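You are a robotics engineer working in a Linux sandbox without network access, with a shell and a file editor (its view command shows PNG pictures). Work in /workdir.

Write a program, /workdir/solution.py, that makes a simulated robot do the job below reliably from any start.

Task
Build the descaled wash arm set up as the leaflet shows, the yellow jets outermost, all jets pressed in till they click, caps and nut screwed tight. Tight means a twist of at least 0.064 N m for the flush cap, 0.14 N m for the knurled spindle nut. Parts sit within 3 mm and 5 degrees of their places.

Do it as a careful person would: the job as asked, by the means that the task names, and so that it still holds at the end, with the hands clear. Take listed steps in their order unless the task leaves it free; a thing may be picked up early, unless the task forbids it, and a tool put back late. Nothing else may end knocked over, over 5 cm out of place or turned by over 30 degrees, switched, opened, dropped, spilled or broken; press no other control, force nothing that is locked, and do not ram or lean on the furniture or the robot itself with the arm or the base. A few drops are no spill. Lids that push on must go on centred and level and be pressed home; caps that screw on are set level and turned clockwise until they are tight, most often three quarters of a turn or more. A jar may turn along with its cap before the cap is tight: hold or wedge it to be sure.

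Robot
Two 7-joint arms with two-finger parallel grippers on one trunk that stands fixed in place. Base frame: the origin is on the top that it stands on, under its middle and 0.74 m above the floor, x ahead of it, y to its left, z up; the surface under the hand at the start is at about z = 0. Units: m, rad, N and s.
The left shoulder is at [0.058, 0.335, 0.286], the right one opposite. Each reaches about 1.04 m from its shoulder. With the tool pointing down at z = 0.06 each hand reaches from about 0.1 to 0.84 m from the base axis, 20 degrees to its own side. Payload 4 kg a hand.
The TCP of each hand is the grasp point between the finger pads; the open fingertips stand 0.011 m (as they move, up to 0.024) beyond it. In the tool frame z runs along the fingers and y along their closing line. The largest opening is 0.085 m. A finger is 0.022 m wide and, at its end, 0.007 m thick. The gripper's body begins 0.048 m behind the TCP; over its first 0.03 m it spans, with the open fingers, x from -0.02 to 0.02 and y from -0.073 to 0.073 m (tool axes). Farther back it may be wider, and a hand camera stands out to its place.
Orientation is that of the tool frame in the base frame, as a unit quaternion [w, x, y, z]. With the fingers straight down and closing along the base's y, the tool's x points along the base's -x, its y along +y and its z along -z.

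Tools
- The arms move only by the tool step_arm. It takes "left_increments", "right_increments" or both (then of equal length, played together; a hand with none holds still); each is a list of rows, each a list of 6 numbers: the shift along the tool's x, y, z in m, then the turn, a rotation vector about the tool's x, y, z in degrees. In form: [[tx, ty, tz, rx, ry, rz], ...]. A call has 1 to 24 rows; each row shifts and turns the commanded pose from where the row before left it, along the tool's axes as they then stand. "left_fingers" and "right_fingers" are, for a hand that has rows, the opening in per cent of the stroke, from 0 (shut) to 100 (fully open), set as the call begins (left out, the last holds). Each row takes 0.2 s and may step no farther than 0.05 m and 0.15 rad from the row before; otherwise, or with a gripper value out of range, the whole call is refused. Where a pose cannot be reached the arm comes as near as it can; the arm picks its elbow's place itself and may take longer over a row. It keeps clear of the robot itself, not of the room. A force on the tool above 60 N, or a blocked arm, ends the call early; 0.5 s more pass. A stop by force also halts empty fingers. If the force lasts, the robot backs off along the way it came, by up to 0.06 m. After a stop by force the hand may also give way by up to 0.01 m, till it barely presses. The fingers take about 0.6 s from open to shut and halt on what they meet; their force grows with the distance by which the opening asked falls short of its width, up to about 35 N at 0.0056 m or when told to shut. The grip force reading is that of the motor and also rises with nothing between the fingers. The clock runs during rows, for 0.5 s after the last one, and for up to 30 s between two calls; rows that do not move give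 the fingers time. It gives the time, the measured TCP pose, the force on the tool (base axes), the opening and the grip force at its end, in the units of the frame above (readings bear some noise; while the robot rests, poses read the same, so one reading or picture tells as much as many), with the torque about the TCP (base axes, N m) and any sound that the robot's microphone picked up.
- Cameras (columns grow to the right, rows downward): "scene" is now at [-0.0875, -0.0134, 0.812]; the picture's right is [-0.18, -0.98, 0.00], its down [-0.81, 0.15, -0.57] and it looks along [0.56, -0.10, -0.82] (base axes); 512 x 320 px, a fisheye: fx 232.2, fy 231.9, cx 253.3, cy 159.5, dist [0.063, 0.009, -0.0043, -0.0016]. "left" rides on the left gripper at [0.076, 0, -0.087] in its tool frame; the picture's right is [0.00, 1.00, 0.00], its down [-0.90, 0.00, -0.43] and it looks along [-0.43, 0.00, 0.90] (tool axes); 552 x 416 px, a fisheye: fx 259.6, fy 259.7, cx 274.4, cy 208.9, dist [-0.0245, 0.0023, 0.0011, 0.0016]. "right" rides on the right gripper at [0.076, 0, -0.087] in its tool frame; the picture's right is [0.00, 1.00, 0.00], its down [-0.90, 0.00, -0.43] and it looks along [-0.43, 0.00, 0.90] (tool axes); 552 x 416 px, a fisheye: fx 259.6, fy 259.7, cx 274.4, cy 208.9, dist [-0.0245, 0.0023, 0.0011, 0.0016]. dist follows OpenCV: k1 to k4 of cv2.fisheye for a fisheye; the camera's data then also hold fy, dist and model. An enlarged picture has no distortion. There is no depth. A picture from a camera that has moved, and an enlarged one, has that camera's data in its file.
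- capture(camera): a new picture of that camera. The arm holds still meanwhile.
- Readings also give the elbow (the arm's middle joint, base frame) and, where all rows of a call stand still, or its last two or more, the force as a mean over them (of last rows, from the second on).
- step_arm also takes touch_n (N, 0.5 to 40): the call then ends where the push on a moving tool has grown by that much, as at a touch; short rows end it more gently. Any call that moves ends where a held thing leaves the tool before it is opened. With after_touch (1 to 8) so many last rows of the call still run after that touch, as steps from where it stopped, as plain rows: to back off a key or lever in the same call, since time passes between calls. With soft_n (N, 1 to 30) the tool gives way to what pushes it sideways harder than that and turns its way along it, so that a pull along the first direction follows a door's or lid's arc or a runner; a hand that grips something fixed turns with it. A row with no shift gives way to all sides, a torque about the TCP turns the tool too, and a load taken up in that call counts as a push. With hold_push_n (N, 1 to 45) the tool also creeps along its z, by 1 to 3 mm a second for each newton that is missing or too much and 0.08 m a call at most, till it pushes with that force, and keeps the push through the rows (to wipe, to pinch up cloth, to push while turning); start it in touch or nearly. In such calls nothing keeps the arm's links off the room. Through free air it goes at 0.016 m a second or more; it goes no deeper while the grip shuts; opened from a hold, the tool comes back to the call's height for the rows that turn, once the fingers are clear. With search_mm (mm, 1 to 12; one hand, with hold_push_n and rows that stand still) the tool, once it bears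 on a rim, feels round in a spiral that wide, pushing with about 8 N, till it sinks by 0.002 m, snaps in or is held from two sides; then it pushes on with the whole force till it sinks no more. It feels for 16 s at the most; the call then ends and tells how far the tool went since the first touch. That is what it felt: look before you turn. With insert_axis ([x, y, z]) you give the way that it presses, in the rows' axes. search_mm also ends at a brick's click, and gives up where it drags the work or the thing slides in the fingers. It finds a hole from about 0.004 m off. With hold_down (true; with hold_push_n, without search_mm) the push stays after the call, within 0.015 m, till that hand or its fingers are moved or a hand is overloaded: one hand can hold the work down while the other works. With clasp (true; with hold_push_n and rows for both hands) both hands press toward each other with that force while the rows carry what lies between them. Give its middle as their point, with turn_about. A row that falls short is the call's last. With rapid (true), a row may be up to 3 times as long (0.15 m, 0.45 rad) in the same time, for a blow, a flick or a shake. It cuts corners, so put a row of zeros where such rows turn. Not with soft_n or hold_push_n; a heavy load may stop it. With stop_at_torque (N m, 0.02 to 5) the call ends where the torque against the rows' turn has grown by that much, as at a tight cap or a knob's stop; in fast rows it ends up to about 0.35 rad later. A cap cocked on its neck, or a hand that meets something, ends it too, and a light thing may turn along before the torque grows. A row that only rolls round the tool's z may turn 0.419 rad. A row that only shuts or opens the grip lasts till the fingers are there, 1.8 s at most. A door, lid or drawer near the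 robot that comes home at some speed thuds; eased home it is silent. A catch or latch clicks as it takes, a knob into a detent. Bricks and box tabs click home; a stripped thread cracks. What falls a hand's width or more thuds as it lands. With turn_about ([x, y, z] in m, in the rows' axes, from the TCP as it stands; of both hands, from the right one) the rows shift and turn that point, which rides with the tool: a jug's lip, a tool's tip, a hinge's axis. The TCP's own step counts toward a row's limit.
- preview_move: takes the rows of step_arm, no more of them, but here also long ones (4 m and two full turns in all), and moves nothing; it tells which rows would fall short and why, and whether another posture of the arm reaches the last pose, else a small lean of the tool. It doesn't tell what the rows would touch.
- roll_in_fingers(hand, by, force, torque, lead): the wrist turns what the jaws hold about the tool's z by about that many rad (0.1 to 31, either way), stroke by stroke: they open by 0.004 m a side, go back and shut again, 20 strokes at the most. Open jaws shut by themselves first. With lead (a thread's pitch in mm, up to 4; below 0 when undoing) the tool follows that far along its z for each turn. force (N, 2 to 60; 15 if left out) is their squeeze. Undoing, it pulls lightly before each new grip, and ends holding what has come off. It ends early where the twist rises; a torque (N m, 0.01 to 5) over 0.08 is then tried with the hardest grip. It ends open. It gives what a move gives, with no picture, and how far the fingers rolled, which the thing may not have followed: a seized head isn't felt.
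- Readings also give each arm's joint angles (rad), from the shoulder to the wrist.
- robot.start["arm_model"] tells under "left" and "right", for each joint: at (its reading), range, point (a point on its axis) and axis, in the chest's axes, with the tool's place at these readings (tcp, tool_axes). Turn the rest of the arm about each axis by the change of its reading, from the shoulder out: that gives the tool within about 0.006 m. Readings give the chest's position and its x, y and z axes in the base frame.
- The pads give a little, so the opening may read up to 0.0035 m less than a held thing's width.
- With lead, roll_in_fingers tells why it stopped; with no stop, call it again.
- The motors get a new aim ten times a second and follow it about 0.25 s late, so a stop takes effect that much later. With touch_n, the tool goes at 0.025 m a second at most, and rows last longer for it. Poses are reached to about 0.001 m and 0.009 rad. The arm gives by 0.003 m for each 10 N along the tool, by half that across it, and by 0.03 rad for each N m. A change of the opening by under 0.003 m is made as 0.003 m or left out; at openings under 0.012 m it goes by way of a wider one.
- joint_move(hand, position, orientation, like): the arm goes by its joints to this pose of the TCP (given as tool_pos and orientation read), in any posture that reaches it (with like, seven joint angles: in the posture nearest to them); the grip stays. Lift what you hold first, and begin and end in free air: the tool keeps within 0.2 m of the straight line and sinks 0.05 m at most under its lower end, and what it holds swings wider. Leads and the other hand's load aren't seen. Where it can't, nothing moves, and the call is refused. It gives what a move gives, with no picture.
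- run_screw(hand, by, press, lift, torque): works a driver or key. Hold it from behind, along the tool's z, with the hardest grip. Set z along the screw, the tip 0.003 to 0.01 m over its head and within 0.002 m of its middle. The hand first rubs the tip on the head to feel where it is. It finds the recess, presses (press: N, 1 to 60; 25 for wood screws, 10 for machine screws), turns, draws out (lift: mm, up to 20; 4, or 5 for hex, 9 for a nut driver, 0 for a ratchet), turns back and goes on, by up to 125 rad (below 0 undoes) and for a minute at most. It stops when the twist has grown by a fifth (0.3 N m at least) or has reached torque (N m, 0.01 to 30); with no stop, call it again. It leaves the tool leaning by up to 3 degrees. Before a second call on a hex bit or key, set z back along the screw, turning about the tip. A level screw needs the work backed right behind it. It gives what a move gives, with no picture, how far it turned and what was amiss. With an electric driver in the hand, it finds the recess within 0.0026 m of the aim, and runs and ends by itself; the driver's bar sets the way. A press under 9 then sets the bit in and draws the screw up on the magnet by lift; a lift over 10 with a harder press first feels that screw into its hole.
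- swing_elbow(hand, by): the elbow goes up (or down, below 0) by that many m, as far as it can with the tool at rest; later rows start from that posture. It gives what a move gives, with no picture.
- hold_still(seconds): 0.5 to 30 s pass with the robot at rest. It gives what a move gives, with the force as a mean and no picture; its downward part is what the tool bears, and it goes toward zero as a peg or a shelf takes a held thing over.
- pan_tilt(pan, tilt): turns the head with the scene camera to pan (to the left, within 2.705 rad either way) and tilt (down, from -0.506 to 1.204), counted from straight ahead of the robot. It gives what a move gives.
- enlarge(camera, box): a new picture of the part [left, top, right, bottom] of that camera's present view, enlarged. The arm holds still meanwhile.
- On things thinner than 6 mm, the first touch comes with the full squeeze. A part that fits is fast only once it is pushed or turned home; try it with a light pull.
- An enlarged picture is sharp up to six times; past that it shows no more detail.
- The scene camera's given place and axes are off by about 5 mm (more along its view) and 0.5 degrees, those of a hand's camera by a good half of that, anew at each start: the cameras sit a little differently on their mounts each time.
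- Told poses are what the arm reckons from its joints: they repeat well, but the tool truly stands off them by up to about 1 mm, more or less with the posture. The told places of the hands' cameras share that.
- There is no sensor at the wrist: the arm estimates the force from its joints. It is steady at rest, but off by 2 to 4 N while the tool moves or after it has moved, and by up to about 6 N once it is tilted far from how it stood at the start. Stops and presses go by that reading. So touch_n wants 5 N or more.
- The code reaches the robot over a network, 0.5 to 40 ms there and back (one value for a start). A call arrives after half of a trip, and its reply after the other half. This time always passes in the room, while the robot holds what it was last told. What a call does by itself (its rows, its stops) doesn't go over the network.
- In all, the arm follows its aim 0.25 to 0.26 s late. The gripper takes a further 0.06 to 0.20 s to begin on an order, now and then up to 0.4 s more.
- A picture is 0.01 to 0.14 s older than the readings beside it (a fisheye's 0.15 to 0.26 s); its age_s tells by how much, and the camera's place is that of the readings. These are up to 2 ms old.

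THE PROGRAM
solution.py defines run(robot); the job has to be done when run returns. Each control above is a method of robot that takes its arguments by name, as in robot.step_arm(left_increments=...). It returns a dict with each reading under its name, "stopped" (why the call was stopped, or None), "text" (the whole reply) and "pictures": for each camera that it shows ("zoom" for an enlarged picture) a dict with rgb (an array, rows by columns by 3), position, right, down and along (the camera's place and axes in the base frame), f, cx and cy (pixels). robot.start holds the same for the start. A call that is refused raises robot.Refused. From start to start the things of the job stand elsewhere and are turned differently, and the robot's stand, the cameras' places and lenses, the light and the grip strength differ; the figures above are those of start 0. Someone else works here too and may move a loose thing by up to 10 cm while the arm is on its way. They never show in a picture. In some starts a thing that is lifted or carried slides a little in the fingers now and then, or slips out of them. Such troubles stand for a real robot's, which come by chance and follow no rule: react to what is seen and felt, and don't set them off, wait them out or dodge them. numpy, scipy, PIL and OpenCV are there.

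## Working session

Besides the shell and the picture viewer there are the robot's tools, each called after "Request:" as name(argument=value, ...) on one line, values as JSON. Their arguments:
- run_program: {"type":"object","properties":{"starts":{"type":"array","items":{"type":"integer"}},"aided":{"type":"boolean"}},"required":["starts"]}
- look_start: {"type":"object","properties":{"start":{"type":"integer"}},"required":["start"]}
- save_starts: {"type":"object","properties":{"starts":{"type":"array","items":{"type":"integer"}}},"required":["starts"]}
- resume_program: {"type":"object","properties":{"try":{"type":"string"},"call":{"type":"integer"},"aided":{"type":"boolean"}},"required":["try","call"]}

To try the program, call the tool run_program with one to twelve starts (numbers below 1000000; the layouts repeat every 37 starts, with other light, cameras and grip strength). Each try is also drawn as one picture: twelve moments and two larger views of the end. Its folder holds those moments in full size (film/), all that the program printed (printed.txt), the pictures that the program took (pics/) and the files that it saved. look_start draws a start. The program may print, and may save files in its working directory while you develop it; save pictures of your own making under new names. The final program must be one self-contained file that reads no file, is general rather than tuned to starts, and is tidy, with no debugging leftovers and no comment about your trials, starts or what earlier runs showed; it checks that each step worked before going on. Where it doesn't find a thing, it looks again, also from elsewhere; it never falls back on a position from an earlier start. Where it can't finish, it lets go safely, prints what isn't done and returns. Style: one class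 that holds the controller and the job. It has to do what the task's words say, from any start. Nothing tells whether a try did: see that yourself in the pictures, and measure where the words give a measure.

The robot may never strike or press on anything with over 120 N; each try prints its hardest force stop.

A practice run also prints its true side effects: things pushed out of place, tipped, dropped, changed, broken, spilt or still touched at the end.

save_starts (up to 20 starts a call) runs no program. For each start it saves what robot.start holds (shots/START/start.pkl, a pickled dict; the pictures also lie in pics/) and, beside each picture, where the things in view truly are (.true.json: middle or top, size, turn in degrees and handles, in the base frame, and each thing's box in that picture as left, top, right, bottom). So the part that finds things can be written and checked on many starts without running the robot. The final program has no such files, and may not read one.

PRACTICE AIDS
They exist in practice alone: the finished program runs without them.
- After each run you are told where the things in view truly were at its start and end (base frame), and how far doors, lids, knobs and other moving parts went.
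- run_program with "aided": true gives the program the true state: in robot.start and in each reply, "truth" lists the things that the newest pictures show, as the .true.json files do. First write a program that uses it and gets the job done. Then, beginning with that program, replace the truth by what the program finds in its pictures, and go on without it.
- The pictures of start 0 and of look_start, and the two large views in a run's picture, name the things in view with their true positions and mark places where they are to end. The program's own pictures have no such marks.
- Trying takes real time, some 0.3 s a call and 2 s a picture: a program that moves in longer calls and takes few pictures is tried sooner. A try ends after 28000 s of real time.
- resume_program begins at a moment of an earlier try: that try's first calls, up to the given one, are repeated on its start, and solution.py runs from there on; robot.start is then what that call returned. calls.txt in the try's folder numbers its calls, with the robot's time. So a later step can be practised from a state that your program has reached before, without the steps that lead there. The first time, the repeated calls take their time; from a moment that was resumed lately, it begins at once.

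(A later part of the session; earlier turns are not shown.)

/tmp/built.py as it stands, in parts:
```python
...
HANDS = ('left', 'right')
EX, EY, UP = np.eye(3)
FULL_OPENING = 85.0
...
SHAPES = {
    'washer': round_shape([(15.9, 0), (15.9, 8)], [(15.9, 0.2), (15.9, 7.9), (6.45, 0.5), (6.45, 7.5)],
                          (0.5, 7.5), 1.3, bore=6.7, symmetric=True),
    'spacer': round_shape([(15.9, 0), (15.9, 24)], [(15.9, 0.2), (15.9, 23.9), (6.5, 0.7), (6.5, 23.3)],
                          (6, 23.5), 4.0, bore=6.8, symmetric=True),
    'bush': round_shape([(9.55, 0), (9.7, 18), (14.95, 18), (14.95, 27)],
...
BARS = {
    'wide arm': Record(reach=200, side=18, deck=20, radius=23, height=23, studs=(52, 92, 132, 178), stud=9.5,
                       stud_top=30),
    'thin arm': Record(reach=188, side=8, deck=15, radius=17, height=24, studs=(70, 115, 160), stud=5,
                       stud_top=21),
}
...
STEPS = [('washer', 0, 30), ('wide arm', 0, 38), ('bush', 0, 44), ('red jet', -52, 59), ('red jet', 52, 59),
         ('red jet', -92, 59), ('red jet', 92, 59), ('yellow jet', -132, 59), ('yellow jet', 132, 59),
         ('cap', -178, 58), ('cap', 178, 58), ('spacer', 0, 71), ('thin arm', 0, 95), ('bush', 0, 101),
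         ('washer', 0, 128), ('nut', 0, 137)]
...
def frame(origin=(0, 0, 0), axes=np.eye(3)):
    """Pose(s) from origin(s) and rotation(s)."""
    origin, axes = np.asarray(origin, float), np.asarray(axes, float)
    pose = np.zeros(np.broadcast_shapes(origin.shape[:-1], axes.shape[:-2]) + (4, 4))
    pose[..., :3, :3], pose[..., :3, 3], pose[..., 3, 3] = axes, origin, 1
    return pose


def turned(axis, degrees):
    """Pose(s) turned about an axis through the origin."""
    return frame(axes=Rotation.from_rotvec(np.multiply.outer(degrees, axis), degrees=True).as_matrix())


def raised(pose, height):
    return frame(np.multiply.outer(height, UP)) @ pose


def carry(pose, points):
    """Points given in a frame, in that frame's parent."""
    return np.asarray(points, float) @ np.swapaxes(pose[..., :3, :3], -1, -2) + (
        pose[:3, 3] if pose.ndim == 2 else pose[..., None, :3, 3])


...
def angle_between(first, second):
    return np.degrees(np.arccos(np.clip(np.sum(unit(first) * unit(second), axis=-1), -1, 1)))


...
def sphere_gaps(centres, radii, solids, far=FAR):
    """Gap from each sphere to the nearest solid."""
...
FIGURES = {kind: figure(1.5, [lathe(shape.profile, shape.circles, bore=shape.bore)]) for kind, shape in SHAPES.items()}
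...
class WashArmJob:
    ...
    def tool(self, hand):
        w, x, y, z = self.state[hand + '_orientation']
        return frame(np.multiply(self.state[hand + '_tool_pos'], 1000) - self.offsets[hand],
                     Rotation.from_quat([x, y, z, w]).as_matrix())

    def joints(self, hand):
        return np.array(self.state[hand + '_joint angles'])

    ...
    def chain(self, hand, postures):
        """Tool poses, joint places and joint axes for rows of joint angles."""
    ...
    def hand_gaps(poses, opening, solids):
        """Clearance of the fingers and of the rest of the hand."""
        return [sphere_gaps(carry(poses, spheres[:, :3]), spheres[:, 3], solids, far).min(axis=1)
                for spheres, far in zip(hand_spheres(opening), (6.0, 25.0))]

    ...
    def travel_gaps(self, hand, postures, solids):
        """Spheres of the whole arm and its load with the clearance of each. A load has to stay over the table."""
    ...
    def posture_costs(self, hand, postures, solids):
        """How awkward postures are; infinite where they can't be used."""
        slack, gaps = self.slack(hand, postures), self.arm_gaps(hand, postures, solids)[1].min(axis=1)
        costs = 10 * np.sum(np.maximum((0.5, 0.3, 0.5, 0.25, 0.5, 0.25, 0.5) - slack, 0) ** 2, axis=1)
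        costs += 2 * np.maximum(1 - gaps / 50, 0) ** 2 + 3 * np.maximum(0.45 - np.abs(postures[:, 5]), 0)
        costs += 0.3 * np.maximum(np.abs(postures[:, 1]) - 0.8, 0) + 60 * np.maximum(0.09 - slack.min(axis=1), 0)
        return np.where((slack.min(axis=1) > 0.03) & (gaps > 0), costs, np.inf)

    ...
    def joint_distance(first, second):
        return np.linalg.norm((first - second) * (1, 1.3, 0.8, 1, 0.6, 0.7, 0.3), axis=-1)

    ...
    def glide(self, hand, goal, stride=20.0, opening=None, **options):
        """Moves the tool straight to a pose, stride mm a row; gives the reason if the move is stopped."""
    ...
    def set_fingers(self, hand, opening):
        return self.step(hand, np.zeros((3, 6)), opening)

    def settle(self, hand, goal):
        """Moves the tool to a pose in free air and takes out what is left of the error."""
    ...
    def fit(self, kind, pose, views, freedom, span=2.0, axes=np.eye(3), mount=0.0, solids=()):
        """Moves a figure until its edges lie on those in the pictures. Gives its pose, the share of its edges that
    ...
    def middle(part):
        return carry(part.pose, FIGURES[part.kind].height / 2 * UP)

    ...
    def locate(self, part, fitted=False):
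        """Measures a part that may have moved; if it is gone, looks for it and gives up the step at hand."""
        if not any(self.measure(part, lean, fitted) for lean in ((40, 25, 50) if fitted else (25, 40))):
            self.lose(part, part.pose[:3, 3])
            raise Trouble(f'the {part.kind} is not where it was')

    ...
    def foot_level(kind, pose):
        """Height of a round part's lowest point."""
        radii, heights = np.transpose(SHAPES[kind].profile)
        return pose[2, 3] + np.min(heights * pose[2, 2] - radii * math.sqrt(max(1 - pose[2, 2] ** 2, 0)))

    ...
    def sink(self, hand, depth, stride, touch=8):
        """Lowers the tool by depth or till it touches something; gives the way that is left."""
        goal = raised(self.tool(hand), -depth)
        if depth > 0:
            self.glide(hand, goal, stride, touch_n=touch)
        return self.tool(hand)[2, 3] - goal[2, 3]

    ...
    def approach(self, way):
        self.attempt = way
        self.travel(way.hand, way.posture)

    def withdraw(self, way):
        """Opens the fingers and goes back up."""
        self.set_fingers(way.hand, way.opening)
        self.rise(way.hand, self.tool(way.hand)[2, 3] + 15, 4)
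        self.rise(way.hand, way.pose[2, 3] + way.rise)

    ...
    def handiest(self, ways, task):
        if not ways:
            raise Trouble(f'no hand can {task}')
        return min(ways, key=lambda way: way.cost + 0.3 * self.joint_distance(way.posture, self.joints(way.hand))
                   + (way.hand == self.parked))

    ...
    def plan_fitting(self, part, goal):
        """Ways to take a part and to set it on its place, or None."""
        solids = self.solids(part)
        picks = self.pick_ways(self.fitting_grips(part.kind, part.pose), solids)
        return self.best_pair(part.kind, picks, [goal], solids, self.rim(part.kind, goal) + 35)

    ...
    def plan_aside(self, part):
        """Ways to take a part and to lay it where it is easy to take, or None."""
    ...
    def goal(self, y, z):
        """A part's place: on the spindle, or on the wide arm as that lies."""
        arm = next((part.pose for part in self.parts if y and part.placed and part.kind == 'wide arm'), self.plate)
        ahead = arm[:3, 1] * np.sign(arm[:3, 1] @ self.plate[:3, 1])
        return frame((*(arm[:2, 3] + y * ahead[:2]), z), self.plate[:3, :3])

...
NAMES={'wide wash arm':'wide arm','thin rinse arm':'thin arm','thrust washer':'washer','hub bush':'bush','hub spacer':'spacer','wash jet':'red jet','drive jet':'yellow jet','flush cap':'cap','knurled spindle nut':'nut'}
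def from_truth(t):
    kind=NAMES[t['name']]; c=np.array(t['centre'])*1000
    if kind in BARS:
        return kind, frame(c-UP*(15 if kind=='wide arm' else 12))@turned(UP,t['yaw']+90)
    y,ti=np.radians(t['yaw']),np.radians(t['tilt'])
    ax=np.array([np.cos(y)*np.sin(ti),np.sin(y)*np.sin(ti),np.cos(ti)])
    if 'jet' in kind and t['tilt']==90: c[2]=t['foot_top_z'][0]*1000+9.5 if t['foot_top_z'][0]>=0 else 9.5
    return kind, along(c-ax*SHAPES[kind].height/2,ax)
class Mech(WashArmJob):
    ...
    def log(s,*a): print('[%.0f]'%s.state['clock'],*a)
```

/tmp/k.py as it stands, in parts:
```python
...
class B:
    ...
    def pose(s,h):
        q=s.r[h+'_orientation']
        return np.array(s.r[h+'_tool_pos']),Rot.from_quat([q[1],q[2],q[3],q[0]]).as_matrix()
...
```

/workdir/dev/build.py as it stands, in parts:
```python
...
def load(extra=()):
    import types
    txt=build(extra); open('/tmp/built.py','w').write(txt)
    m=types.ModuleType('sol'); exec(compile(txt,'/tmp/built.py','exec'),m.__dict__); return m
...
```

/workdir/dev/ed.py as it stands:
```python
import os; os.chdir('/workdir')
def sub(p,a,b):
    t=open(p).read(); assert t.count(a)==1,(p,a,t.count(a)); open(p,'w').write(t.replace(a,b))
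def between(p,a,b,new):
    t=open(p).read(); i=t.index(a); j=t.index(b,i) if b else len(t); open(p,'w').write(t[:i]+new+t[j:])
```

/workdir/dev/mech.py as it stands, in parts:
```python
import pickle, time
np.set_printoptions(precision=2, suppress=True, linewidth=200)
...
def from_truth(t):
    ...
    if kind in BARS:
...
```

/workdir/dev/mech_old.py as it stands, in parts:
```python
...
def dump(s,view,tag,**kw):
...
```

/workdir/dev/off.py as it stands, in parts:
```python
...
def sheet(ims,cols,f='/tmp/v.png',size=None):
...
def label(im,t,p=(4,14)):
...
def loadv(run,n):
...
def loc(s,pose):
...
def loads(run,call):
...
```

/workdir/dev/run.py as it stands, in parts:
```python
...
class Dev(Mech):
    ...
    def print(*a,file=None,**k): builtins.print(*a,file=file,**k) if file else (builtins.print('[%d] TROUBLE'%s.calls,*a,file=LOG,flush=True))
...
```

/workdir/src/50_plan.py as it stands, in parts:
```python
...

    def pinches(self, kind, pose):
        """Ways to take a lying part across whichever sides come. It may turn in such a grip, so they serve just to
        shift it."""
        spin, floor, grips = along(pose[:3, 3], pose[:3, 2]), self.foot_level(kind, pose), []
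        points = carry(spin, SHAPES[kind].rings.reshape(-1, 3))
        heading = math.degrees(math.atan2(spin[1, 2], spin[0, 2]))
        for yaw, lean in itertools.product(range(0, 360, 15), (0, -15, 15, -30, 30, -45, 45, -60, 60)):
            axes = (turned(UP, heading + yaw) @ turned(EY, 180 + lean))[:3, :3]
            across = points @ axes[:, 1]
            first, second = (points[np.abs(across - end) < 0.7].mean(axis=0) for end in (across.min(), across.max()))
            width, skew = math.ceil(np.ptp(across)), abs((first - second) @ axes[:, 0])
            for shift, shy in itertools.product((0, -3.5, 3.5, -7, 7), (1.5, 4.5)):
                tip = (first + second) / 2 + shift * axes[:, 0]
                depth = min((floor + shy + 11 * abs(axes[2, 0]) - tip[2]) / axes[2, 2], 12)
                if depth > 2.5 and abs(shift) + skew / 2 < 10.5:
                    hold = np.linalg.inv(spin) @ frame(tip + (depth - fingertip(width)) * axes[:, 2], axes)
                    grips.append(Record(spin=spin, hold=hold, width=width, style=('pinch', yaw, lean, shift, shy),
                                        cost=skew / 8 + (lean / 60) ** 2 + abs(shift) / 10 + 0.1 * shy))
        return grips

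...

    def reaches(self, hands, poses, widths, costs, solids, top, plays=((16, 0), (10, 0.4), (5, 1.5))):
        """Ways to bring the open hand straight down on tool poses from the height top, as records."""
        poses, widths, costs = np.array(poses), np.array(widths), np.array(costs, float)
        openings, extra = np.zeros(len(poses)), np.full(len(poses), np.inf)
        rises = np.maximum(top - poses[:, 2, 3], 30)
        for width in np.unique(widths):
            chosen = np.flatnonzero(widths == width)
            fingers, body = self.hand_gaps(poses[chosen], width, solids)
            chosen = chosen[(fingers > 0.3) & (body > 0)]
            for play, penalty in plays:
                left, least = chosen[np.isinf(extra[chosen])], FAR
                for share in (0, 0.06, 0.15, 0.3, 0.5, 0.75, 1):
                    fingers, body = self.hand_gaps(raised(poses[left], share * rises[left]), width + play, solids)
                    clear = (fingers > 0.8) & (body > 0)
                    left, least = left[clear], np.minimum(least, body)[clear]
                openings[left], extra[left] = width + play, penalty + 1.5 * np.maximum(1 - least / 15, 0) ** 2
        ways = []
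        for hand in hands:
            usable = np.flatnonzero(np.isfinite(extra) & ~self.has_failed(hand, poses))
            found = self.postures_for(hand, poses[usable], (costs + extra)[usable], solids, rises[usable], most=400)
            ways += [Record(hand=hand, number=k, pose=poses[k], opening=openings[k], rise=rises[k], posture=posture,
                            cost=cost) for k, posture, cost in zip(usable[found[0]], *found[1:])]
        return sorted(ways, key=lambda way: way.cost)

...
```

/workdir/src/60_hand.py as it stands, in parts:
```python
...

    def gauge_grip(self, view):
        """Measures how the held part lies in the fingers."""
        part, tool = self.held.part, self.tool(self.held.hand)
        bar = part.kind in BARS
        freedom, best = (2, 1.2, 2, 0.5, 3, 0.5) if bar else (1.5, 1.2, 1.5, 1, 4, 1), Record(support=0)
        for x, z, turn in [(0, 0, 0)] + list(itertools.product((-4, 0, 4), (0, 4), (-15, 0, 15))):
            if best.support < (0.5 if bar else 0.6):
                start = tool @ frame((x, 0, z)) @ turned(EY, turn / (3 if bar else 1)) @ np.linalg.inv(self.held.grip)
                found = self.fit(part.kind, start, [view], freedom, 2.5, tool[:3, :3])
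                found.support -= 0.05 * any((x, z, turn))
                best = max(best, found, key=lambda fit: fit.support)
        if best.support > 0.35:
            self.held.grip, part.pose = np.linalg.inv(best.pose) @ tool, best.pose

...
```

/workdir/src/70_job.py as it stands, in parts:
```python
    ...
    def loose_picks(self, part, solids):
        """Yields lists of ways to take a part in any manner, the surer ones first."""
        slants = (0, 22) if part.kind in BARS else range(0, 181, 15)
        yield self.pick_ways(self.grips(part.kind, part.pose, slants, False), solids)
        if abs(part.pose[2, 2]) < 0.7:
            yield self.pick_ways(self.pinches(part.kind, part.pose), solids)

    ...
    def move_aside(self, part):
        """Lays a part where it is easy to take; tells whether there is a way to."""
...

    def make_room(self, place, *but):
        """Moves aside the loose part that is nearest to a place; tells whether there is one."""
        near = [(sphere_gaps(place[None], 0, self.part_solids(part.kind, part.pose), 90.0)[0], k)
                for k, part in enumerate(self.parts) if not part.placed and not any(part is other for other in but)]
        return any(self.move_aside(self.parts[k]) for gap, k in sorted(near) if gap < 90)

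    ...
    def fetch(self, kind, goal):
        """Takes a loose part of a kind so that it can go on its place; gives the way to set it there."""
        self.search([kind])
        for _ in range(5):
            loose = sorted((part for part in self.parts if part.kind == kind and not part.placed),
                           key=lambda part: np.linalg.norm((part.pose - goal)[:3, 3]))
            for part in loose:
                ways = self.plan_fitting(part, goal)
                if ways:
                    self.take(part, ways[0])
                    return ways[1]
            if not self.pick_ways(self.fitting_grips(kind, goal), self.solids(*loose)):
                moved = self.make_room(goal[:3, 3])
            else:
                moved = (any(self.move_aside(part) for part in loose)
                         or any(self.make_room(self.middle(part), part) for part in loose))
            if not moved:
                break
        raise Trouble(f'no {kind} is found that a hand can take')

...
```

```bash
cd /workdir; cat > /tmp/g.py <<'EOF'
from off import *
import off,os,re
_job=job
def job2(st): return _job(st if os.path.exists(f'/workdir/shots/{st}/start.pkl') else st%37)
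off.job=job2
half=int(sys.argv[1]); res=[]
files=sorted(glob.glob('runs/03[13]_*/v*_aim.pkl'))[half::2]
for f in files:
    run=f.split('/')[1]; n=int(f.split('/v')[1][:3]); s,v=loadv(run,n)
    part=v.held.part; kind=part.kind; tool=v.tool
    c=[from_truth(t) for t in v.truth or [] if NAMES.get(t['name'])==kind]
    if not c: continue
    start=tool@np.linalg.inv(v.held.grip)
    T=min(c,key=lambda c:np.linalg.norm(c[1][:3,3]-start[:3,3]))[1]
    if abs(start[2,2])<0.7: continue
    bar=kind in BARS; out=[]
    for tilt in (4,2,1,0.5):
        fr=(2,1.2,2,0.5,tilt*0.75,0.5) if bar else (1.5,1.2,1.5,1,tilt,1)
        F=s.fit(kind,start,[v],fr,2.5,tool[:3,:3]); out.append((F.support,F.pose))
    res.append((run,n,kind,T,start,out,tool))
pickle.dump(res,open(f'/tmp/g{half}.pkl','wb'))
EOF
./pp /tmp/g.py 0 & ./pp /tmp/g.py 1; wait; cat > /tmp/g2.py <<'EOF'
from off import *
res=sum((pickle.load(open(f'/tmp/g{k}.pkl','rb')) for k in (0,1)),[])
def err(kind,T,P):
    h=FIGURES[kind].height/2*UP
    d=carry(P,h)-carry(T,h); t=angle_between(P[:3,2],T[:3,2]); t=min(t,180-t)
    if angle_between(P[:3,2],T[:3,2])>90: f=carry(P,2*h)-T[:3,3]
    else: f=P[:3,3]-T[:3,3]
    return np.linalg.norm(f[:2]),abs(d[2]),t
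for kind in FIGURES:
    R=[r for r in res if r[2]==kind]
    if not R: continue
    print(kind,len(R))
    for k,name in enumerate(('start',4,2,1,.5)):
        E=np.array([err(kind,r[3],r[4] if k==0 else r[5][k-1][1]) for r in R]); S_=np.array([r[5][max(k-1,0)][0] for r in R])
        print('   ',name,'rms',np.sqrt((E**2).mean(0)),'max',E.max(0),'sup mean %.2f min %.2f n<.6 %d'%(S_.mean(),S_.min(),(S_<.6).sum()))
EOF
./pp /tmp/g2.py
```

```text
washer 47
    start rms [1.06 0.58 1.2 ] max [2.37 1.38 2.39] sup mean 0.80 min 0.65 n<.6 0
    4 rms [0.7  0.64 2.56] max [1.71 2.21 4.98] sup mean 0.80 min 0.65 n<.6 0
    2 rms [0.71 0.59 1.49] max [1.76 2.21 3.56] sup mean 0.80 min 0.66 n<.6 0
    1 rms [0.72 0.65 1.24] max [1.78 2.18 2.59] sup mean 0.79 min 0.65 n<.6 0
    0.5 rms [0.73 0.65 1.21] max [1.78 2.18 2.39] sup mean 0.79 min 0.65 n<.6 0
spacer 25
    start rms [1.26 0.53 0.82] max [3.6  1.   1.46] sup mean 0.92 min 0.82 n<.6 0
    4 rms [0.78 0.42 0.85] max [1.49 0.91 1.96] sup mean 0.92 min 0.82 n<.6 0
    2 rms [0.78 0.42 0.83] max [1.49 0.92 1.79] sup mean 0.92 min 0.82 n<.6 0
    1 rms [0.78 0.42 0.78] max [1.51 0.94 1.66] sup mean 0.92 min 0.80 n<.6 0
    0.5 rms [0.79 0.42 0.78] max [1.52 0.96 1.47] sup mean 0.91 min 0.80 n<.6 0
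bush 52
    start rms [1.14 1.05 1.14] max [2.55 3.88 4.8 ] sup mean 0.82 min 0.26 n<.6 1
    4 rms [0.69 1.12 1.44] max [1.5  4.37 5.57] sup mean 0.82 min 0.26 n<.6 1
    2 rms [0.68 1.14 1.36] max [1.55 4.52 5.17] sup mean 0.83 min 0.30 n<.6 1
    1 rms [0.72 1.14 1.23] max [1.99 4.58 4.73] sup mean 0.82 min 0.28 n<.6 1
    0.5 rms [0.8  1.12 1.2 ] max [2.8  4.55 5.37] sup mean 0.81 min 0.27 n<.6 1
cap 60
    start rms [1.03 0.96 0.74] max [2.32 5.42 2.11] sup mean 0.76 min 0.43 n<.6 1
    4 rms [1.04 0.78 1.04] max [1.81 2.86 2.88] sup mean 0.76 min 0.43 n<.6 1
    2 rms [1.02 0.74 0.92] max [1.64 2.23 2.17] sup mean 0.77 min 0.67 n<.6 0
    1 rms [0.99 0.74 0.83] max [1.58 2.2  1.85] sup mean 0.77 min 0.67 n<.6 0
    0.5 rms [0.97 0.73 0.77] max [1.55 2.17 1.75] sup mean 0.76 min 0.66 n<.6 0
nut 29
    start rms [1.27 0.91 2.84] max [ 3.63  2.44 14.14] sup mean 0.80 min 0.54 n<.6 1
    4 rms [1.1  1.13 4.38] max [ 3.47  2.48 14.4 ] sup mean 0.80 min 0.54 n<.6 1
    2 rms [1.11 1.22 3.16] max [ 3.46  2.49 14.34] sup mean 0.80 min 0.58 n<.6 1
    1 rms [1.1  1.2  2.93] max [ 3.49  2.51 14.38] sup mean 0.82 min 0.62 n<.6 0
    0.5 rms [1.08 1.2  2.88] max [ 3.41  2.54 14.22] sup mean 0.82 min 0.64 n<.6 0
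red jet 96
    start rms [1.02 0.75 0.91] max [2.78 2.07 3.89] sup mean 0.78 min 0.51 n<.6 1
    4 rms [0.86 0.55 1.28] max [1.84 1.5  4.31] sup mean 0.78 min 0.51 n<.6 1
    2 rms [0.86 0.55 1.13] max [2.18 1.51 3.57] sup mean 0.78 min 0.51 n<.6 1
    1 rms [0.87 0.54 0.98] max [2.34 1.52 3.53] sup mean 0.78 min 0.51 n<.6 2
    0.5 rms [0.87 0.54 0.94] max [2.29 1.52 3.59] sup mean 0.77 min 0.51 n<.6 2
yellow jet 48
    start rms [0.98 0.92 0.86] max [2.2  2.83 2.32] sup mean 0.78 min 0.55 n<.6 1
    4 rms [0.78 0.59 1.09] max [2.09 1.75 2.37] sup mean 0.78 min 0.55 n<.6 1
    2 rms [0.78 0.6  1.04] max [2.09 1.74 2.37] sup mean 0.78 min 0.56 n<.6 1
    1 rms [0.78 0.61 0.96] max [2.09 1.73 2.46] sup mean 0.78 min 0.56 n<.6 1
    0.5 rms [0.78 0.61 0.9 ] max [2.08 1.72 2.5 ] sup mean 0.78 min 0.56 n<.6 1
wide arm 24
    start rms [0.83 1.03 0.2 ] max [1.6  4.63 0.36] sup mean 0.53 min 0.20 n<.6 21
    4 rms [0.72 0.96 0.39] max [1.27 3.94 0.92] sup mean 0.53 min 0.20 n<.6 21
    2 rms [0.72 0.97 0.37] max [1.27 4.02 0.85] sup mean 0.53 min 0.20 n<.6 21
    1 rms [0.73 0.97 0.29] max [1.27 4.04 0.51] sup mean 0.53 min 0.20 n<.6 21
    0.5 rms [0.74 0.98 0.22] max [1.27 4.15 0.33] sup mean 0.53 min 0.20 n<.6 21
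thin arm 27
    start rms [0.94 1.61 0.31] max [2.34 5.02 0.71] sup mean 0.59 min 0.32 n<.6 14
    4 rms [0.79 1.47 1.  ] max [2.18 5.11 2.03] sup mean 0.59 min 0.32 n<.6 14
    2 rms [0.76 1.43 0.76] max [1.96 5.12 1.67] sup mean 0.58 min 0.36 n<.6 14
    1 rms [0.7  1.42 0.44] max [1.22 5.14 0.88] sup mean 0.58 min 0.35 n<.6 15
    0.5 rms [0.72 1.39 0.33] max [1.23 5.17 0.79] sup mean 0.57 min 0.34 n<.6 15
```

```bash
cd /workdir; cat > /tmp/e.py <<'EOF'
from ed import *
between('src/60_hand.py','    def gauge_grip','        if best.support > 0.35:','''    def gauge_grip(self, view):
        """Measures how the held part lies in the fingers. It is more apt to slide in them than to turn."""
        part, tool = self.held.part, self.tool(self.held.hand)
        bar, best = part.kind in BARS, Record(support=0)
        for turn, z, x in itertools.product((0, -4, 4) if bar else (0, -12, 12), (0, 4), (0, -4, 4)):
            if best.support < (0.5 if bar else 0.6):
                start = tool @ frame((x, 0, z)) @ turned(EY, turn) @ np.linalg.inv(self.held.grip)
                found = self.fit(part.kind, start, [view], (1.6, 1.2, 1.6, 0.7, 4 if turn else 1, 0.7), 2.5,
                                 tool[:3, :3])
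                found.support -= 0.05 * any((x, z)) + 0.15 * bool(turn)
                best = max(best, found, key=lambda fit: fit.support)
''')
sub('src/50_plan.py','''        """Ways to bring the open hand straight down on tool poses from the height top, as records."""
''','''        """Ways to bring the open hand straight down on tool poses, as records. They begin at the height top, or
        as much higher as the fingers need to open fully."""
''')
sub('src/50_plan.py','''            chosen = chosen[(fingers > 0.3) & (body > 0)]
''','''            chosen = left = chosen[(fingers > 0.3) & (body > 0)]
            for _ in range(4):
                gaps = [self.hand_gaps(raised(poses[left], rises[left]), each, solids) for each in (50, FULL_OPENING)]
                left = left[np.min(gaps, axis=(0, 1)) < 5]
                rises[left] += 25
''')
EOF
./pp /tmp/e.py; cat > /tmp/a.py <<'EOF'
from off import *
s=loads('033_start20',263)
s.state['left_joint angles']=[1.208, -0.304, -1.986, 1.3, -0.005, 1.602, 1.719]; s.state['right_joint angles']=[1.244, 0.583, -0.49, 1.667, 0.62, 1.197, 0.801]
part=[p for p in s.parts if p.kind=='red jet' and np.linalg.norm(carry(np.linalg.inv(s.plate),p.pose[:3,3])-(32.7,-32.2,20))<3][0]
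t=time.time(); w=s.plan_aside(part); print(time.time()-t)
for x in w: print(x.hand,x.grip.style,x.rise,x.cost,loc(s,x.pose))
EOF
./pp /tmp/a.py
```

```text
0.7995750904083252
right (120, 0) 140.0295492244976 3.2537109756662908 (23.7 -36.1 39.1|-0.46 -0.20 -0.86 y23.41)
right (120, 0) 50.49999999999999 0.27643101706464124 (241.6 -282.7 28.3|-0.25 0.43 -0.87 y-59.96)
```

```bash
cd /workdir; cat > /tmp/p.py <<'EOF'
from off import *
import off,os,re
_job=job
def job2(st): return _job(st if os.path.exists(f'/workdir/shots/{st}/start.pkl') else st%37)
off.job=job2
def park_costs(self,hand):
        now, solids = self.joints(hand), self.solids()
        goals = np.array([(swing, lean, twist, 1.3, 0, 1.6, roll) for swing in np.arange(-2.7, 2.8, 0.3)
                          for lean in (-0.3, 0, 0.3) for twist in np.arange(-2.4, 2.5, 0.4)
                          for roll in [np.clip(now[6], -2.5, 2.5)]])
        poses, places, _ = self.chain(hand, goals)
        rivals = [self.arms[HANDS[hand == 'left']].base, self.plate[:3, 3]]
        distance = sum(np.minimum(np.linalg.norm((points - rival)[:, :2], axis=1), 750)
                       for points in (poses[:, :3, 3], places[:, 3]) for rival in rivals)
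        costs = 0.3 * self.joint_distance(goals, now) - distance / 150
        costs[self.travel_gaps(hand, goals, solids)[1].min(axis=1) < 34] = np.inf
        costs += self.posture_costs(hand, goals, solids)
        t=time.time()
        blocked=np.min([self.travel_gaps(hand, now+share*(goals-now), solids)[1].min(axis=1) for share in (0.3,0.45,0.6,0.75,0.9)],axis=0)<10
        return goals,costs,blocked,poses,time.time()-t
for run in ['033_start15','033_start17','033_start18','033_start21','033_start10','033_start24']:
    L=[]
    for l in open(f'runs/{run}/legs.txt'):
        m=re.match(r'(\d+) (\w+) (\w+) (\w+) (\[.*?\]) (\[.*?\]) (\[.*?\])',l); L.append((int(m[1]),m[2],*[np.array(eval(m[k])) for k in (5,6,7)]))
    calls=sorted(int(f[-8:-4]) for f in glob.glob(f'runs/{run}/state_*'))
    for k,(c,h,a,b,n) in enumerate(L):
        if b[3]==1.3 and b[4]==0 and b[5]==1.6:
            j=k
            while j>0 and L[j-1][1]==h and L[j-1][0]==L[j][0]-1: j-=1
            s=loads(run,max([x for x in calls if x<=c] or calls[:1])); o=HANDS[h=='left']
            s.state[h+'_joint angles']=L[j][2].tolist()
            prev=[x for x in L[:j] if x[1]==o]
            if prev: s.state[o+'_joint angles']=prev[-1][4].tolist()
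            g,co,bl,P,t=park_costs(s,h); a=np.argmin(co); b2=np.argmin(co+1000*bl)
            if bl[a] or k-j>2: print(run,c,h,'legs',k-j+1,'plate y %.0f'%s.plate[1,3],'best',P[a,:2,3].round(),'blocked',bl[a],'| free',P[b2,:2,3].round(),'extra %.1f'%(co[b2]+1000*bl[b2]-co[a]),'%.2fs'%t)
EOF
./pp /tmp/p.py
```

```text
033_start15 5 right legs 5 plate y 80 best [-323. -419.] blocked True | free [ 219. -710.] extra 0.1 0.07s
033_start15 27 left legs 4 plate y 80 best [-331.  447.] blocked True | free [391. 489.] extra 1.7 0.08s
033_start15 393 left legs 2 plate y 80 best [-331.  447.] blocked True | free [391. 489.] extra 2.0 0.07s
033_start15 450 right legs 3 plate y 80 best [-323. -419.] blocked True | free [ 219. -710.] extra 0.1 0.07s
033_start15 513 left legs 3 plate y 80 best [-331.  448.] blocked True | free [419. 515.] extra 1.8 0.08s
033_start15 600 right legs 2 plate y 80 best [-323. -419.] blocked True | free [ 219. -710.] extra 0.0 0.07s
033_start15 663 left legs 3 plate y 80 best [-331.  448.] blocked True | free [391. 489.] extra 1.8 0.07s
033_start15 724 right legs 3 plate y 80 best [-323. -419.] blocked True | free [ 235. -706.] extra 0.2 0.07s
033_start15 817 left legs 3 plate y 80 best [-331.  448.] blocked True | free [419. 515.] extra 1.7 0.07s
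033_start15 964 left legs 3 plate y 80 best [-331.  447.] blocked True | free [391. 489.] extra 1.5 0.07s
033_start15 1012 right legs 3 plate y 80 best [-323. -419.] blocked True | free [ 219. -710.] extra 0.3 0.07s
033_start15 1105 left legs 2 plate y 80 best [-331.  448.] blocked True | free [419. 515.] extra 1.7 0.07s
033_start15 1150 right legs 5 plate y 80 best [-323. -419.] blocked True | free [ 235. -706.] extra 0.4 0.06s
033_start15 1214 left legs 3 plate y 80 best [-331.  447.] blocked True | free [391. 489.] extra 1.9 0.07s
033_start17 26 left legs 2 plate y -20 best [-348.  327.] blocked True | free [423. 384.] extra 1.6 0.07s
033_start17 533 right legs 3 plate y -20 best [-278. -557.] blocked True | free [ -34. -740.] extra 0.3 0.07s
033_start17 595 left legs 3 plate y -20 best [-348.  326.] blocked True | free [457. 400.] extra 1.8 0.07s
033_start17 712 right legs 3 plate y -20 best [-278. -557.] blocked True | free [  79. -751.] extra 0.1 0.06s
033_start17 908 left legs 4 plate y -20 best [-348.  326.] blocked True | free [423. 384.] extra 1.6 0.07s
033_start17 1127 left legs 3 plate y -20 best [-348.  326.] blocked True | free [457. 400.] extra 1.8 0.07s
033_start17 1238 left legs 3 plate y -20 best [-348.  327.] blocked True | free [378. 443.] extra 1.9 0.07s
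033_start18 24 left legs 3 plate y -20 best [-347.  327.] blocked True | free [379. 443.] extra 1.5 0.07s
033_start18 444 left legs 5 plate y -20 best [-347.  327.] blocked True | free [379. 443.] extra 1.7 0.07s
033_start18 499 right legs 3 plate y -20 best [-279. -557.] blocked True | free [ -35. -740.] extra 0.2 0.06s
033_start18 565 left legs 3 plate y -20 best [-347.  327.] blocked True | free [424. 384.] extra 1.8 0.07s
033_start18 948 left legs 5 plate y -20 best [-348.  326.] blocked True | free [424. 384.] extra 1.6 0.07s
033_start18 1270 left legs 5 plate y -20 best [-347.  327.] blocked True | free [424. 384.] extra 1.3 0.07s
033_start21 26 left legs 5 plate y -119 best [-306.  327.] blocked True | free [440. 365.] extra 1.3 0.07s
033_start21 214 right legs 6 plate y -119 best [-278. -556.] blocked True | free [-172. -682.] extra 0.1 0.07s
033_start21 518 left legs 3 plate y -119 best [-306.  327.] blocked True | free [440. 365.] extra 1.3 0.07s
033_start21 645 left legs 3 plate y -119 best [-305.  368.] blocked True | free [473. 303.] extra 1.4 0.07s
033_start21 879 right legs 6 plate y -119 best [-278. -556.] blocked True | free [-172. -682.] extra 0.1 0.06s
033_start21 937 left legs 5 plate y -119 best [-305.  368.] blocked True | free [448. 354.] extra 1.4 0.07s
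033_start21 1077 left legs 7 plate y -119 best [-306.  327.] blocked True | free [440. 365.] extra 1.3 0.07s
033_start21 1277 left legs 3 plate y -119 best [-306.  327.] blocked True | free [440. 365.] extra 1.4 0.07s
033_start10 22 left legs 4 plate y 280 best [-348.  327.] blocked True | free [-361.  346.] extra 0.4 0.07s
033_start10 273 left legs 2 plate y 280 best [-348.  327.] blocked True | free [-162.  688.] extra 0.1 0.07s
033_start10 413 left legs 2 plate y 280 best [-332.  491.] blocked True | free [-35. 740.] extra 0.6 0.07s
033_start10 434 right legs 3 plate y 280 best [-309. -388.] blocked True | free [ 392. -489.] extra 0.1 0.07s
033_start10 623 left legs 3 plate y 280 best [-348.  327.] blocked True | free [-338.  469.] extra 0.2 0.07s
033_start10 685 right legs 2 plate y 280 best [-288. -352.] blocked True | free [ 392. -489.] extra 0.0 0.06s
033_start10 1257 left legs 2 plate y 280 best [-348.  327.] blocked True | free [-332.  491.] extra 0.2 0.06s
033_start24 7 right legs 3 plate y 30 best [-331. -446.] blocked True | free [-279. -557.] extra 0.0 0.06s
033_start24 32 left legs 5 plate y 30 best [-330.  447.] blocked True | free [332. 532.] extra 1.7 0.07s
033_start24 726 left legs 3 plate y 30 best [-330.  447.] blocked True | free [379. 442.] extra 1.9 0.07s
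033_start24 1093 right legs 3 plate y 30 best [-331. -446.] blocked True | free [ 218. -709.] extra 0.1 0.07s
033_start24 1303 left legs 2 plate y 30 best [-330.  447.] blocked True | free [379. 442.] extra 2.2 0.07s
```

```bash
cd /workdir; cat > /tmp/e.py <<'EOF'
from ed import *
sub('src/30_move.py','''        costs = 0.3 * self.joint_distance(goals, now) - distance / 150
        costs[self.travel_gaps(hand, goals, solids)[1].min(axis=1) < 34] = np.inf
        costs += self.posture_costs(hand, goals, solids)
''','''        gaps = [self.travel_gaps(hand, each, solids)[1].min(axis=1) for each in np.linspace(now, goals, 8)[2:]]
        costs = 0.3 * self.joint_distance(goals, now) - distance / 150 + 0.8 * (np.min(gaps, axis=0) < 10)
        costs += np.where(gaps[-1] < 34, np.inf, self.posture_costs(hand, goals, solids))
''')
EOF
./pp /tmp/e.py; grep -h 'STEP' runs/033_start17/log.txt | cut -c1-80; cat > /tmp/c.py <<'EOF'
from off import *
half=int(sys.argv[1]); rng=np.random.default_rng(half); res=[]
import re
def state_at(run,kind,k):
    c=[int(l[1:].split()[0]) for l in open(f'runs/{run}/log.txt') if 'STEP '+kind in l][k]
    return loads(run,c)
t0=time.time()
while time.time()-t0<500:
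    run=rng.choice(['033_start17','033_start15','033_start10','033_start21'])
    kind,k=[('red jet',2),('yellow jet',-1),('cap',-1),('spacer',0),('bush',-1),('washer',-1),('nut',0)][rng.integers(7)]
    s=state_at(run,kind,k)
    s.state['left_joint angles']=[0.9,-0.3,-2.4,1.3,0,1.6,0]; s.state['right_joint angles']=[0.9,-0.3,-2.4,1.3,0,1.6,0]
    part=next(p for p in s.parts if p.kind==kind and not p.placed); sh=SHAPES[kind]
    for _ in range(100):
        x,y=rng.uniform(-100,100),rng.uniform(-260,260)
        mode=rng.choice({'washer':['up'],'bush':['lie','lie','down','up'],'spacer':['up','lie']}.get(kind,['lie'] if 'jet' in kind else ['up','down','lie']))
        tilt={'up':0,'down':180,'lie':74 if kind=='bush' else 90}[mode]
        P=s.plate@frame((x,y,0))@turned(UP,rng.uniform(0,360))@turned(EY,tilt)@frame(-sh.height/2*UP)
        P=raised(P,-s.foot_level(kind,P)); sol=[q for q in s.solids(part) if q.high[2]>1]
        for z in (0,5,8.5,10):
            Q=raised(P,z); g=sphere_gaps(carry(Q,sh.rings.reshape(-1,3)),0,sol).min()
            if g>-0.01: break
        if g>-0.01 and (z==0 or sphere_gaps(np.array([[*carry(Q,sh.height/2*UP)[:2],z-0.5]]),0,sol)[0]<0): break
    part.pose=Q; _,yy,zz=STEPS[s.done]; goal=s.goal(yy,zz); t=time.time()
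    r='fit' if s.plan_fitting(part,goal) else 'aside' if s.plan_aside(part) else 'none'
    res.append((run,kind,mode,x,y,z,r,Q,s.done,k))
pickle.dump(res,open(f'/tmp/c{half}.pkl','wb'))
EOF
./pp /tmp/c.py 0 & ./pp /tmp/c.py 1; wait; cat > /tmp/c2.py <<'EOF'
from off import *
res=sum((pickle.load(open(f'/tmp/c{k}.pkl','rb')) for k in (0,1)),[])
ims=[]
for kinds in (['red jet','yellow jet'],['cap'],['spacer'],['bush'],['washer'],['nut']):
    im=np.full((240,560,3),255,np.uint8); cv2.rectangle(im,(80,85),(480,155),(150,150,150)); cv2.rectangle(im,(80,102),(480,138),(150,150,150))
    R=[r for r in res if r[1] in kinds]
    for r in R: cv2.putText(im,r[2][0],(int(280-r[4]-4),int(120-r[3]+4)),0,0.45,{'fit':(0,160,0),'aside':(0,0,255),'none':(255,0,0)}[r[6]],1+(r[6]=='none'))
    ims.append(label(im,f'{kinds} {len(R)} none {sum(r[6]=="none" for r in R)}'))
sheet(ims,2)
EOF
./pp /tmp/c2.py
```

```text
[205 438] === STEP washer (0.0 0.0 30.0|0.00 0.00 1.00 y0.00) cpu 47
[253 508] === STEP wide arm (0.0 0.0 38.0|0.00 0.00 1.00 y0.00) cpu 49
[401 736] === STEP bush (0.0 0.0 44.0|0.00 0.00 1.00 y0.00) cpu 58
[473 824] === STEP red jet (0.5 -51.7 59.0|0.00 0.00 1.00 y0.00) cpu 59
[530 905] === STEP red jet (0.3 52.3 59.0|0.00 0.00 1.00 y0.00) cpu 59
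[592 1004] === STEP red jet (0.5 -91.7 59.0|0.00 0.00 1.00 y0.00) cpu 61
[653 1094] === STEP red jet (0.3 92.3 59.0|0.00 0.00 1.00 y0.00) cpu 63
[709 1172] === STEP yellow jet (0.6 -131.7 59.0|0.00 0.00 1.00 y0.00) cpu 64
[737 1231] === STEP yellow jet (0.6 -131.7 59.0|0.00 0.00 1.00 y0.00) cpu 67
[799 1322] === STEP yellow jet (0.2 132.3 59.0|0.00 0.00 1.00 y0.00) cpu 68
[854 1397] === STEP cap (0.6 -177.7 58.0|0.00 0.00 1.00 y0.00) cpu 69
[904 1547] === STEP cap (0.2 178.3 58.0|0.00 0.00 1.00 y0.00) cpu 70
[962 1718] === STEP spacer (0.0 0.0 71.0|0.00 0.00 1.00 y0.00) cpu 72
[1006 1790] === STEP thin arm (0.0 0.0 95.0|0.00 0.00 1.00 y0.00) cpu 73
[1049 1853] === STEP bush (0.0 0.0 101.0|0.00 0.00 1.00 y0.00) cpu 74
[1124 1962] === STEP washer (0.0 0.0 128.0|0.00 0.00 1.00 y0.00) cpu 75
[1168 2029] === STEP nut (0.0 0.0 137.0|0.00 0.00 1.00 y0.00) cpu 77
```

View /tmp/v.png

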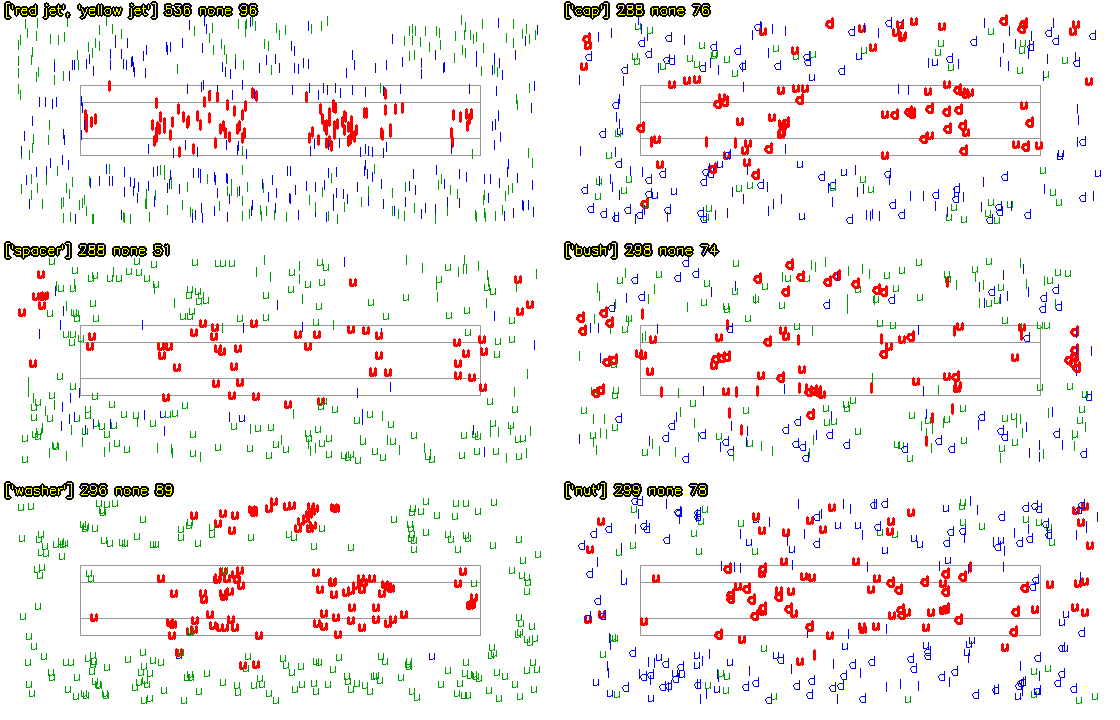

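```bash
cd /workdir; cp -r src /tmp/src_033; cat > /tmp/e.py <<'EOF'
from ed import *
p='src/50_plan.py'
sub(p,'''    def pinches(self, kind, pose):
        """Ways to take a lying part across whichever sides come. It may turn in such a grip, so they serve just to
        shift it."""
''','''    def pinches(self, kind, pose, leans):
        """Ways to take a round part across whichever sides come. It may turn in such a grip, so they serve just to
        shift it."""
''')
sub(p,'''itertools.product(range(0, 360, 15), (0, -15, 15, -30, 30, -45, 45, -60, 60)):''','''itertools.product(range(0, 360, 15), leans):''')
sub(p,'''itertools.product((0, -3.5, 3.5, -7, 7), (1.5, 4.5)):''','''itertools.product((0, -3.5, 3.5, -7, 7, -9.5, 9.5), (1.5, 4.5)):''')
sub(p,'''cost=skew / 8 + (lean / 60) ** 2 + abs(shift) / 10 + 0.1 * shy))''','''cost=skew / 8 + (lean / 60) ** 2 + (shift / 7) ** 2 + 0.1 * shy))''')
sub(p,'''    def reaches(self, hands, poses, widths, costs, solids, top, plays=((16, 0), (10, 0.4), (5, 1.5))):
        """Ways to bring the open hand straight down on tool poses, as records. They begin at the height top, or
        as much higher as the fingers need to open fully."""
''','''    def reaches(self, hands, poses, widths, costs, solids, top, plays=((16, 0), (10, 0.4), (5, 1.5)), onward=()):
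        """Ways to bring the open hand straight down on tool poses, as records. They begin at the height top, or
        as much higher as the fingers need to open fully. onward: shifts by which the hand has to go on from there."""
''')
sub(p,'''        rises = np.maximum(top - poses[:, 2, 3], 30)
''','''        rises = np.maximum(top - poses[:, 2, 3], 30)
        stations = [(shift, 0) for shift in onward] + [(0 * UP, share) for share in (0, 0.06, 0.15, 0.3, 0.5, 0.75, 1)]
''')
sub(p,'''                for share in (0, 0.06, 0.15, 0.3, 0.5, 0.75, 1):
                    fingers, body = self.hand_gaps(raised(poses[left], share * rises[left]), width + play, solids)
''','''                for shift, share in stations:
                    fingers, body = self.hand_gaps(frame(shift) @ raised(poses[left], share * rises[left]),
                                                   width + play, solids)
''')
p='src/70_job.py'
sub(p,'self.pinches(part.kind, part.pose), solids)','self.pinches(part.kind, part.pose, range(-60, 61, 15)), solids)')
sub(p,'''    def make_room(self, place, *but):''','''    def drawing_ways(self, part):
        """Ways to come down beside the plate and to go in sideways from there to a part under the wide arm."""
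        x, y, _ = carry(np.linalg.inv(self.plate), self.middle(part))
        if part.kind in BARS or abs(x) > 45 or abs(y) > 220:
            return []
        grips, ways = self.pinches(part.kind, part.pose, (-75, -60, -45, 45, 60, 75)), []
        for inward in np.outer((x - 62, x + 62), self.plate[:3, 0]):
            for way in self.reaches(HANDS, [frame(-inward) @ grip.spin @ grip.hold for grip in grips],
                                    [grip.width for grip in grips], [grip.cost for grip in grips], self.solids(part),
                                    110, onward=np.linspace(inward, 0, 12)):
                way.inward = inward
                ways.append(way)
        return ways

    def draw_out(self, part):
        """Draws a part from under the wide arm onto the table; tells whether there is a way to."""
        ways = self.drawing_ways(part)
        if not ways:
            return False
        way = self.handiest(ways, f'draw out the {part.kind}')
        self.approach(way)
        self.set_fingers(way.hand, way.opening)
        if not self.glide(way.hand, way.pose, 5, touch_n=12):
            self.settle(way.hand, way.pose)
            self.glide(way.hand, frame(way.inward) @ way.pose, 2.5, touch_n=10)
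            self.set_fingers(way.hand, 0)
            if not self.glide(way.hand, raised(way.pose, 1), 2.5, touch_n=15):
                self.sink(way.hand, self.foot_level(part.kind, part.pose), 1.5)
                part.pose = raised(frame(-way.inward) @ part.pose, -self.foot_level(part.kind, part.pose))
            self.set_fingers(way.hand, way.opening)
            self.glide(way.hand, way.pose, 4)
        self.withdraw(way)
        self.locate(part)
        return True

    def make_room(self, place, *but):''')
sub(p,'''                moved = (any(self.move_aside(part) for part in loose)
''','''                moved = (any(self.move_aside(part) for part in loose) or any(self.draw_out(part) for part in loose)
''')
EOF
./pp /tmp/e.py; cat > /tmp/c3.py <<'EOF'
from off import *
half=int(sys.argv[1])
res=sum((pickle.load(open(f'/tmp/c{k}.pkl','rb')) for k in (0,1)),[]); out=[]
def state_at(run,kind,k):
    c=[int(l[1:].split()[0]) for l in open(f'runs/{run}/log.txt') if 'STEP '+kind in l][k]
    return loads(run,c)
t0=time.time()
for r in res[half::2]:
    run,kind,mode,x,y,z,rr,Q,done,k=r
    if rr!='none' or abs(x)>45 or abs(y)>220 or time.time()-t0>520: continue
    s=state_at(run,kind,k)
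    s.state['left_joint angles']=[0.9,-0.3,-2.4,1.3,0,1.6,0]; s.state['right_joint angles']=[0.9,-0.3,-2.4,1.3,0,1.6,0]
    part=next(p for p in s.parts if p.kind==kind and not p.placed)
    if abs(x)<35 and abs(y)<200: Q=raised(Q,10-z)
    if sphere_gaps(carry(Q,SHAPES[kind].core),0,s.solids(part)).min()<1: continue
    part.pose=Q; _,yy,zz=STEPS[s.done]; goal=s.goal(yy,zz)
    rr='fit' if s.plan_fitting(part,goal) else 'aside' if s.plan_aside(part) else 'none'
    if rr=='none':
        t=time.time(); w=s.drawing_ways(part); rr='draw' if w else 'none'
        if len(out)<8: print(kind,mode,round(x),round(y),len(w),'%.1fs'%(time.time()-t), w and [(q.hand,q.grip.style if hasattr(q,'grip') else '',q.opening,round(q.cost,1)) for q in [min(w,key=lambda q:q.cost)]])
    out.append((run,kind,mode,x,y,z,rr))
pickle.dump(out,open(f'/tmp/d{half}.pkl','wb'))
EOF
./pp /tmp/c3.py 0 & ./pp /tmp/c3.py 1; wait; sed -i "s#/tmp/c{k}#/tmp/d{k}#; s/'none':(255,0,0)/'none':(255,0,0),'draw':(0,0,0)/" /tmp/c2.py; ./pp /tmp/c2.py
```

```text
spacer up 5 -99 0 0.1s []
yellow jet lie -17 122 0 0.2s []
cap down 31 -118 0 0.2s []
washer up 29 58 0 0.0s []
red jet lie -22 -174 0 0.2s []
cap down -29 71 60 0.2s [('right', '', np.float64(45.0), np.float64(1.2))]
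spacer up 9 58 0 0.2s []
yellow jet lie -10 -49 0 0.3s []
nut down 19 -84 0 0.2s []
washer up 16 -105 0 0.0s []
washer up 12 -110 0 0.0s []
yellow jet lie 15 -55 0 0.3s []
bush down -17 59 0 0.1s []
spacer up -23 64 0 0.2s []
washer up 23 -91 0 0.0s []
cap down 19 116 0 0.2s []
```

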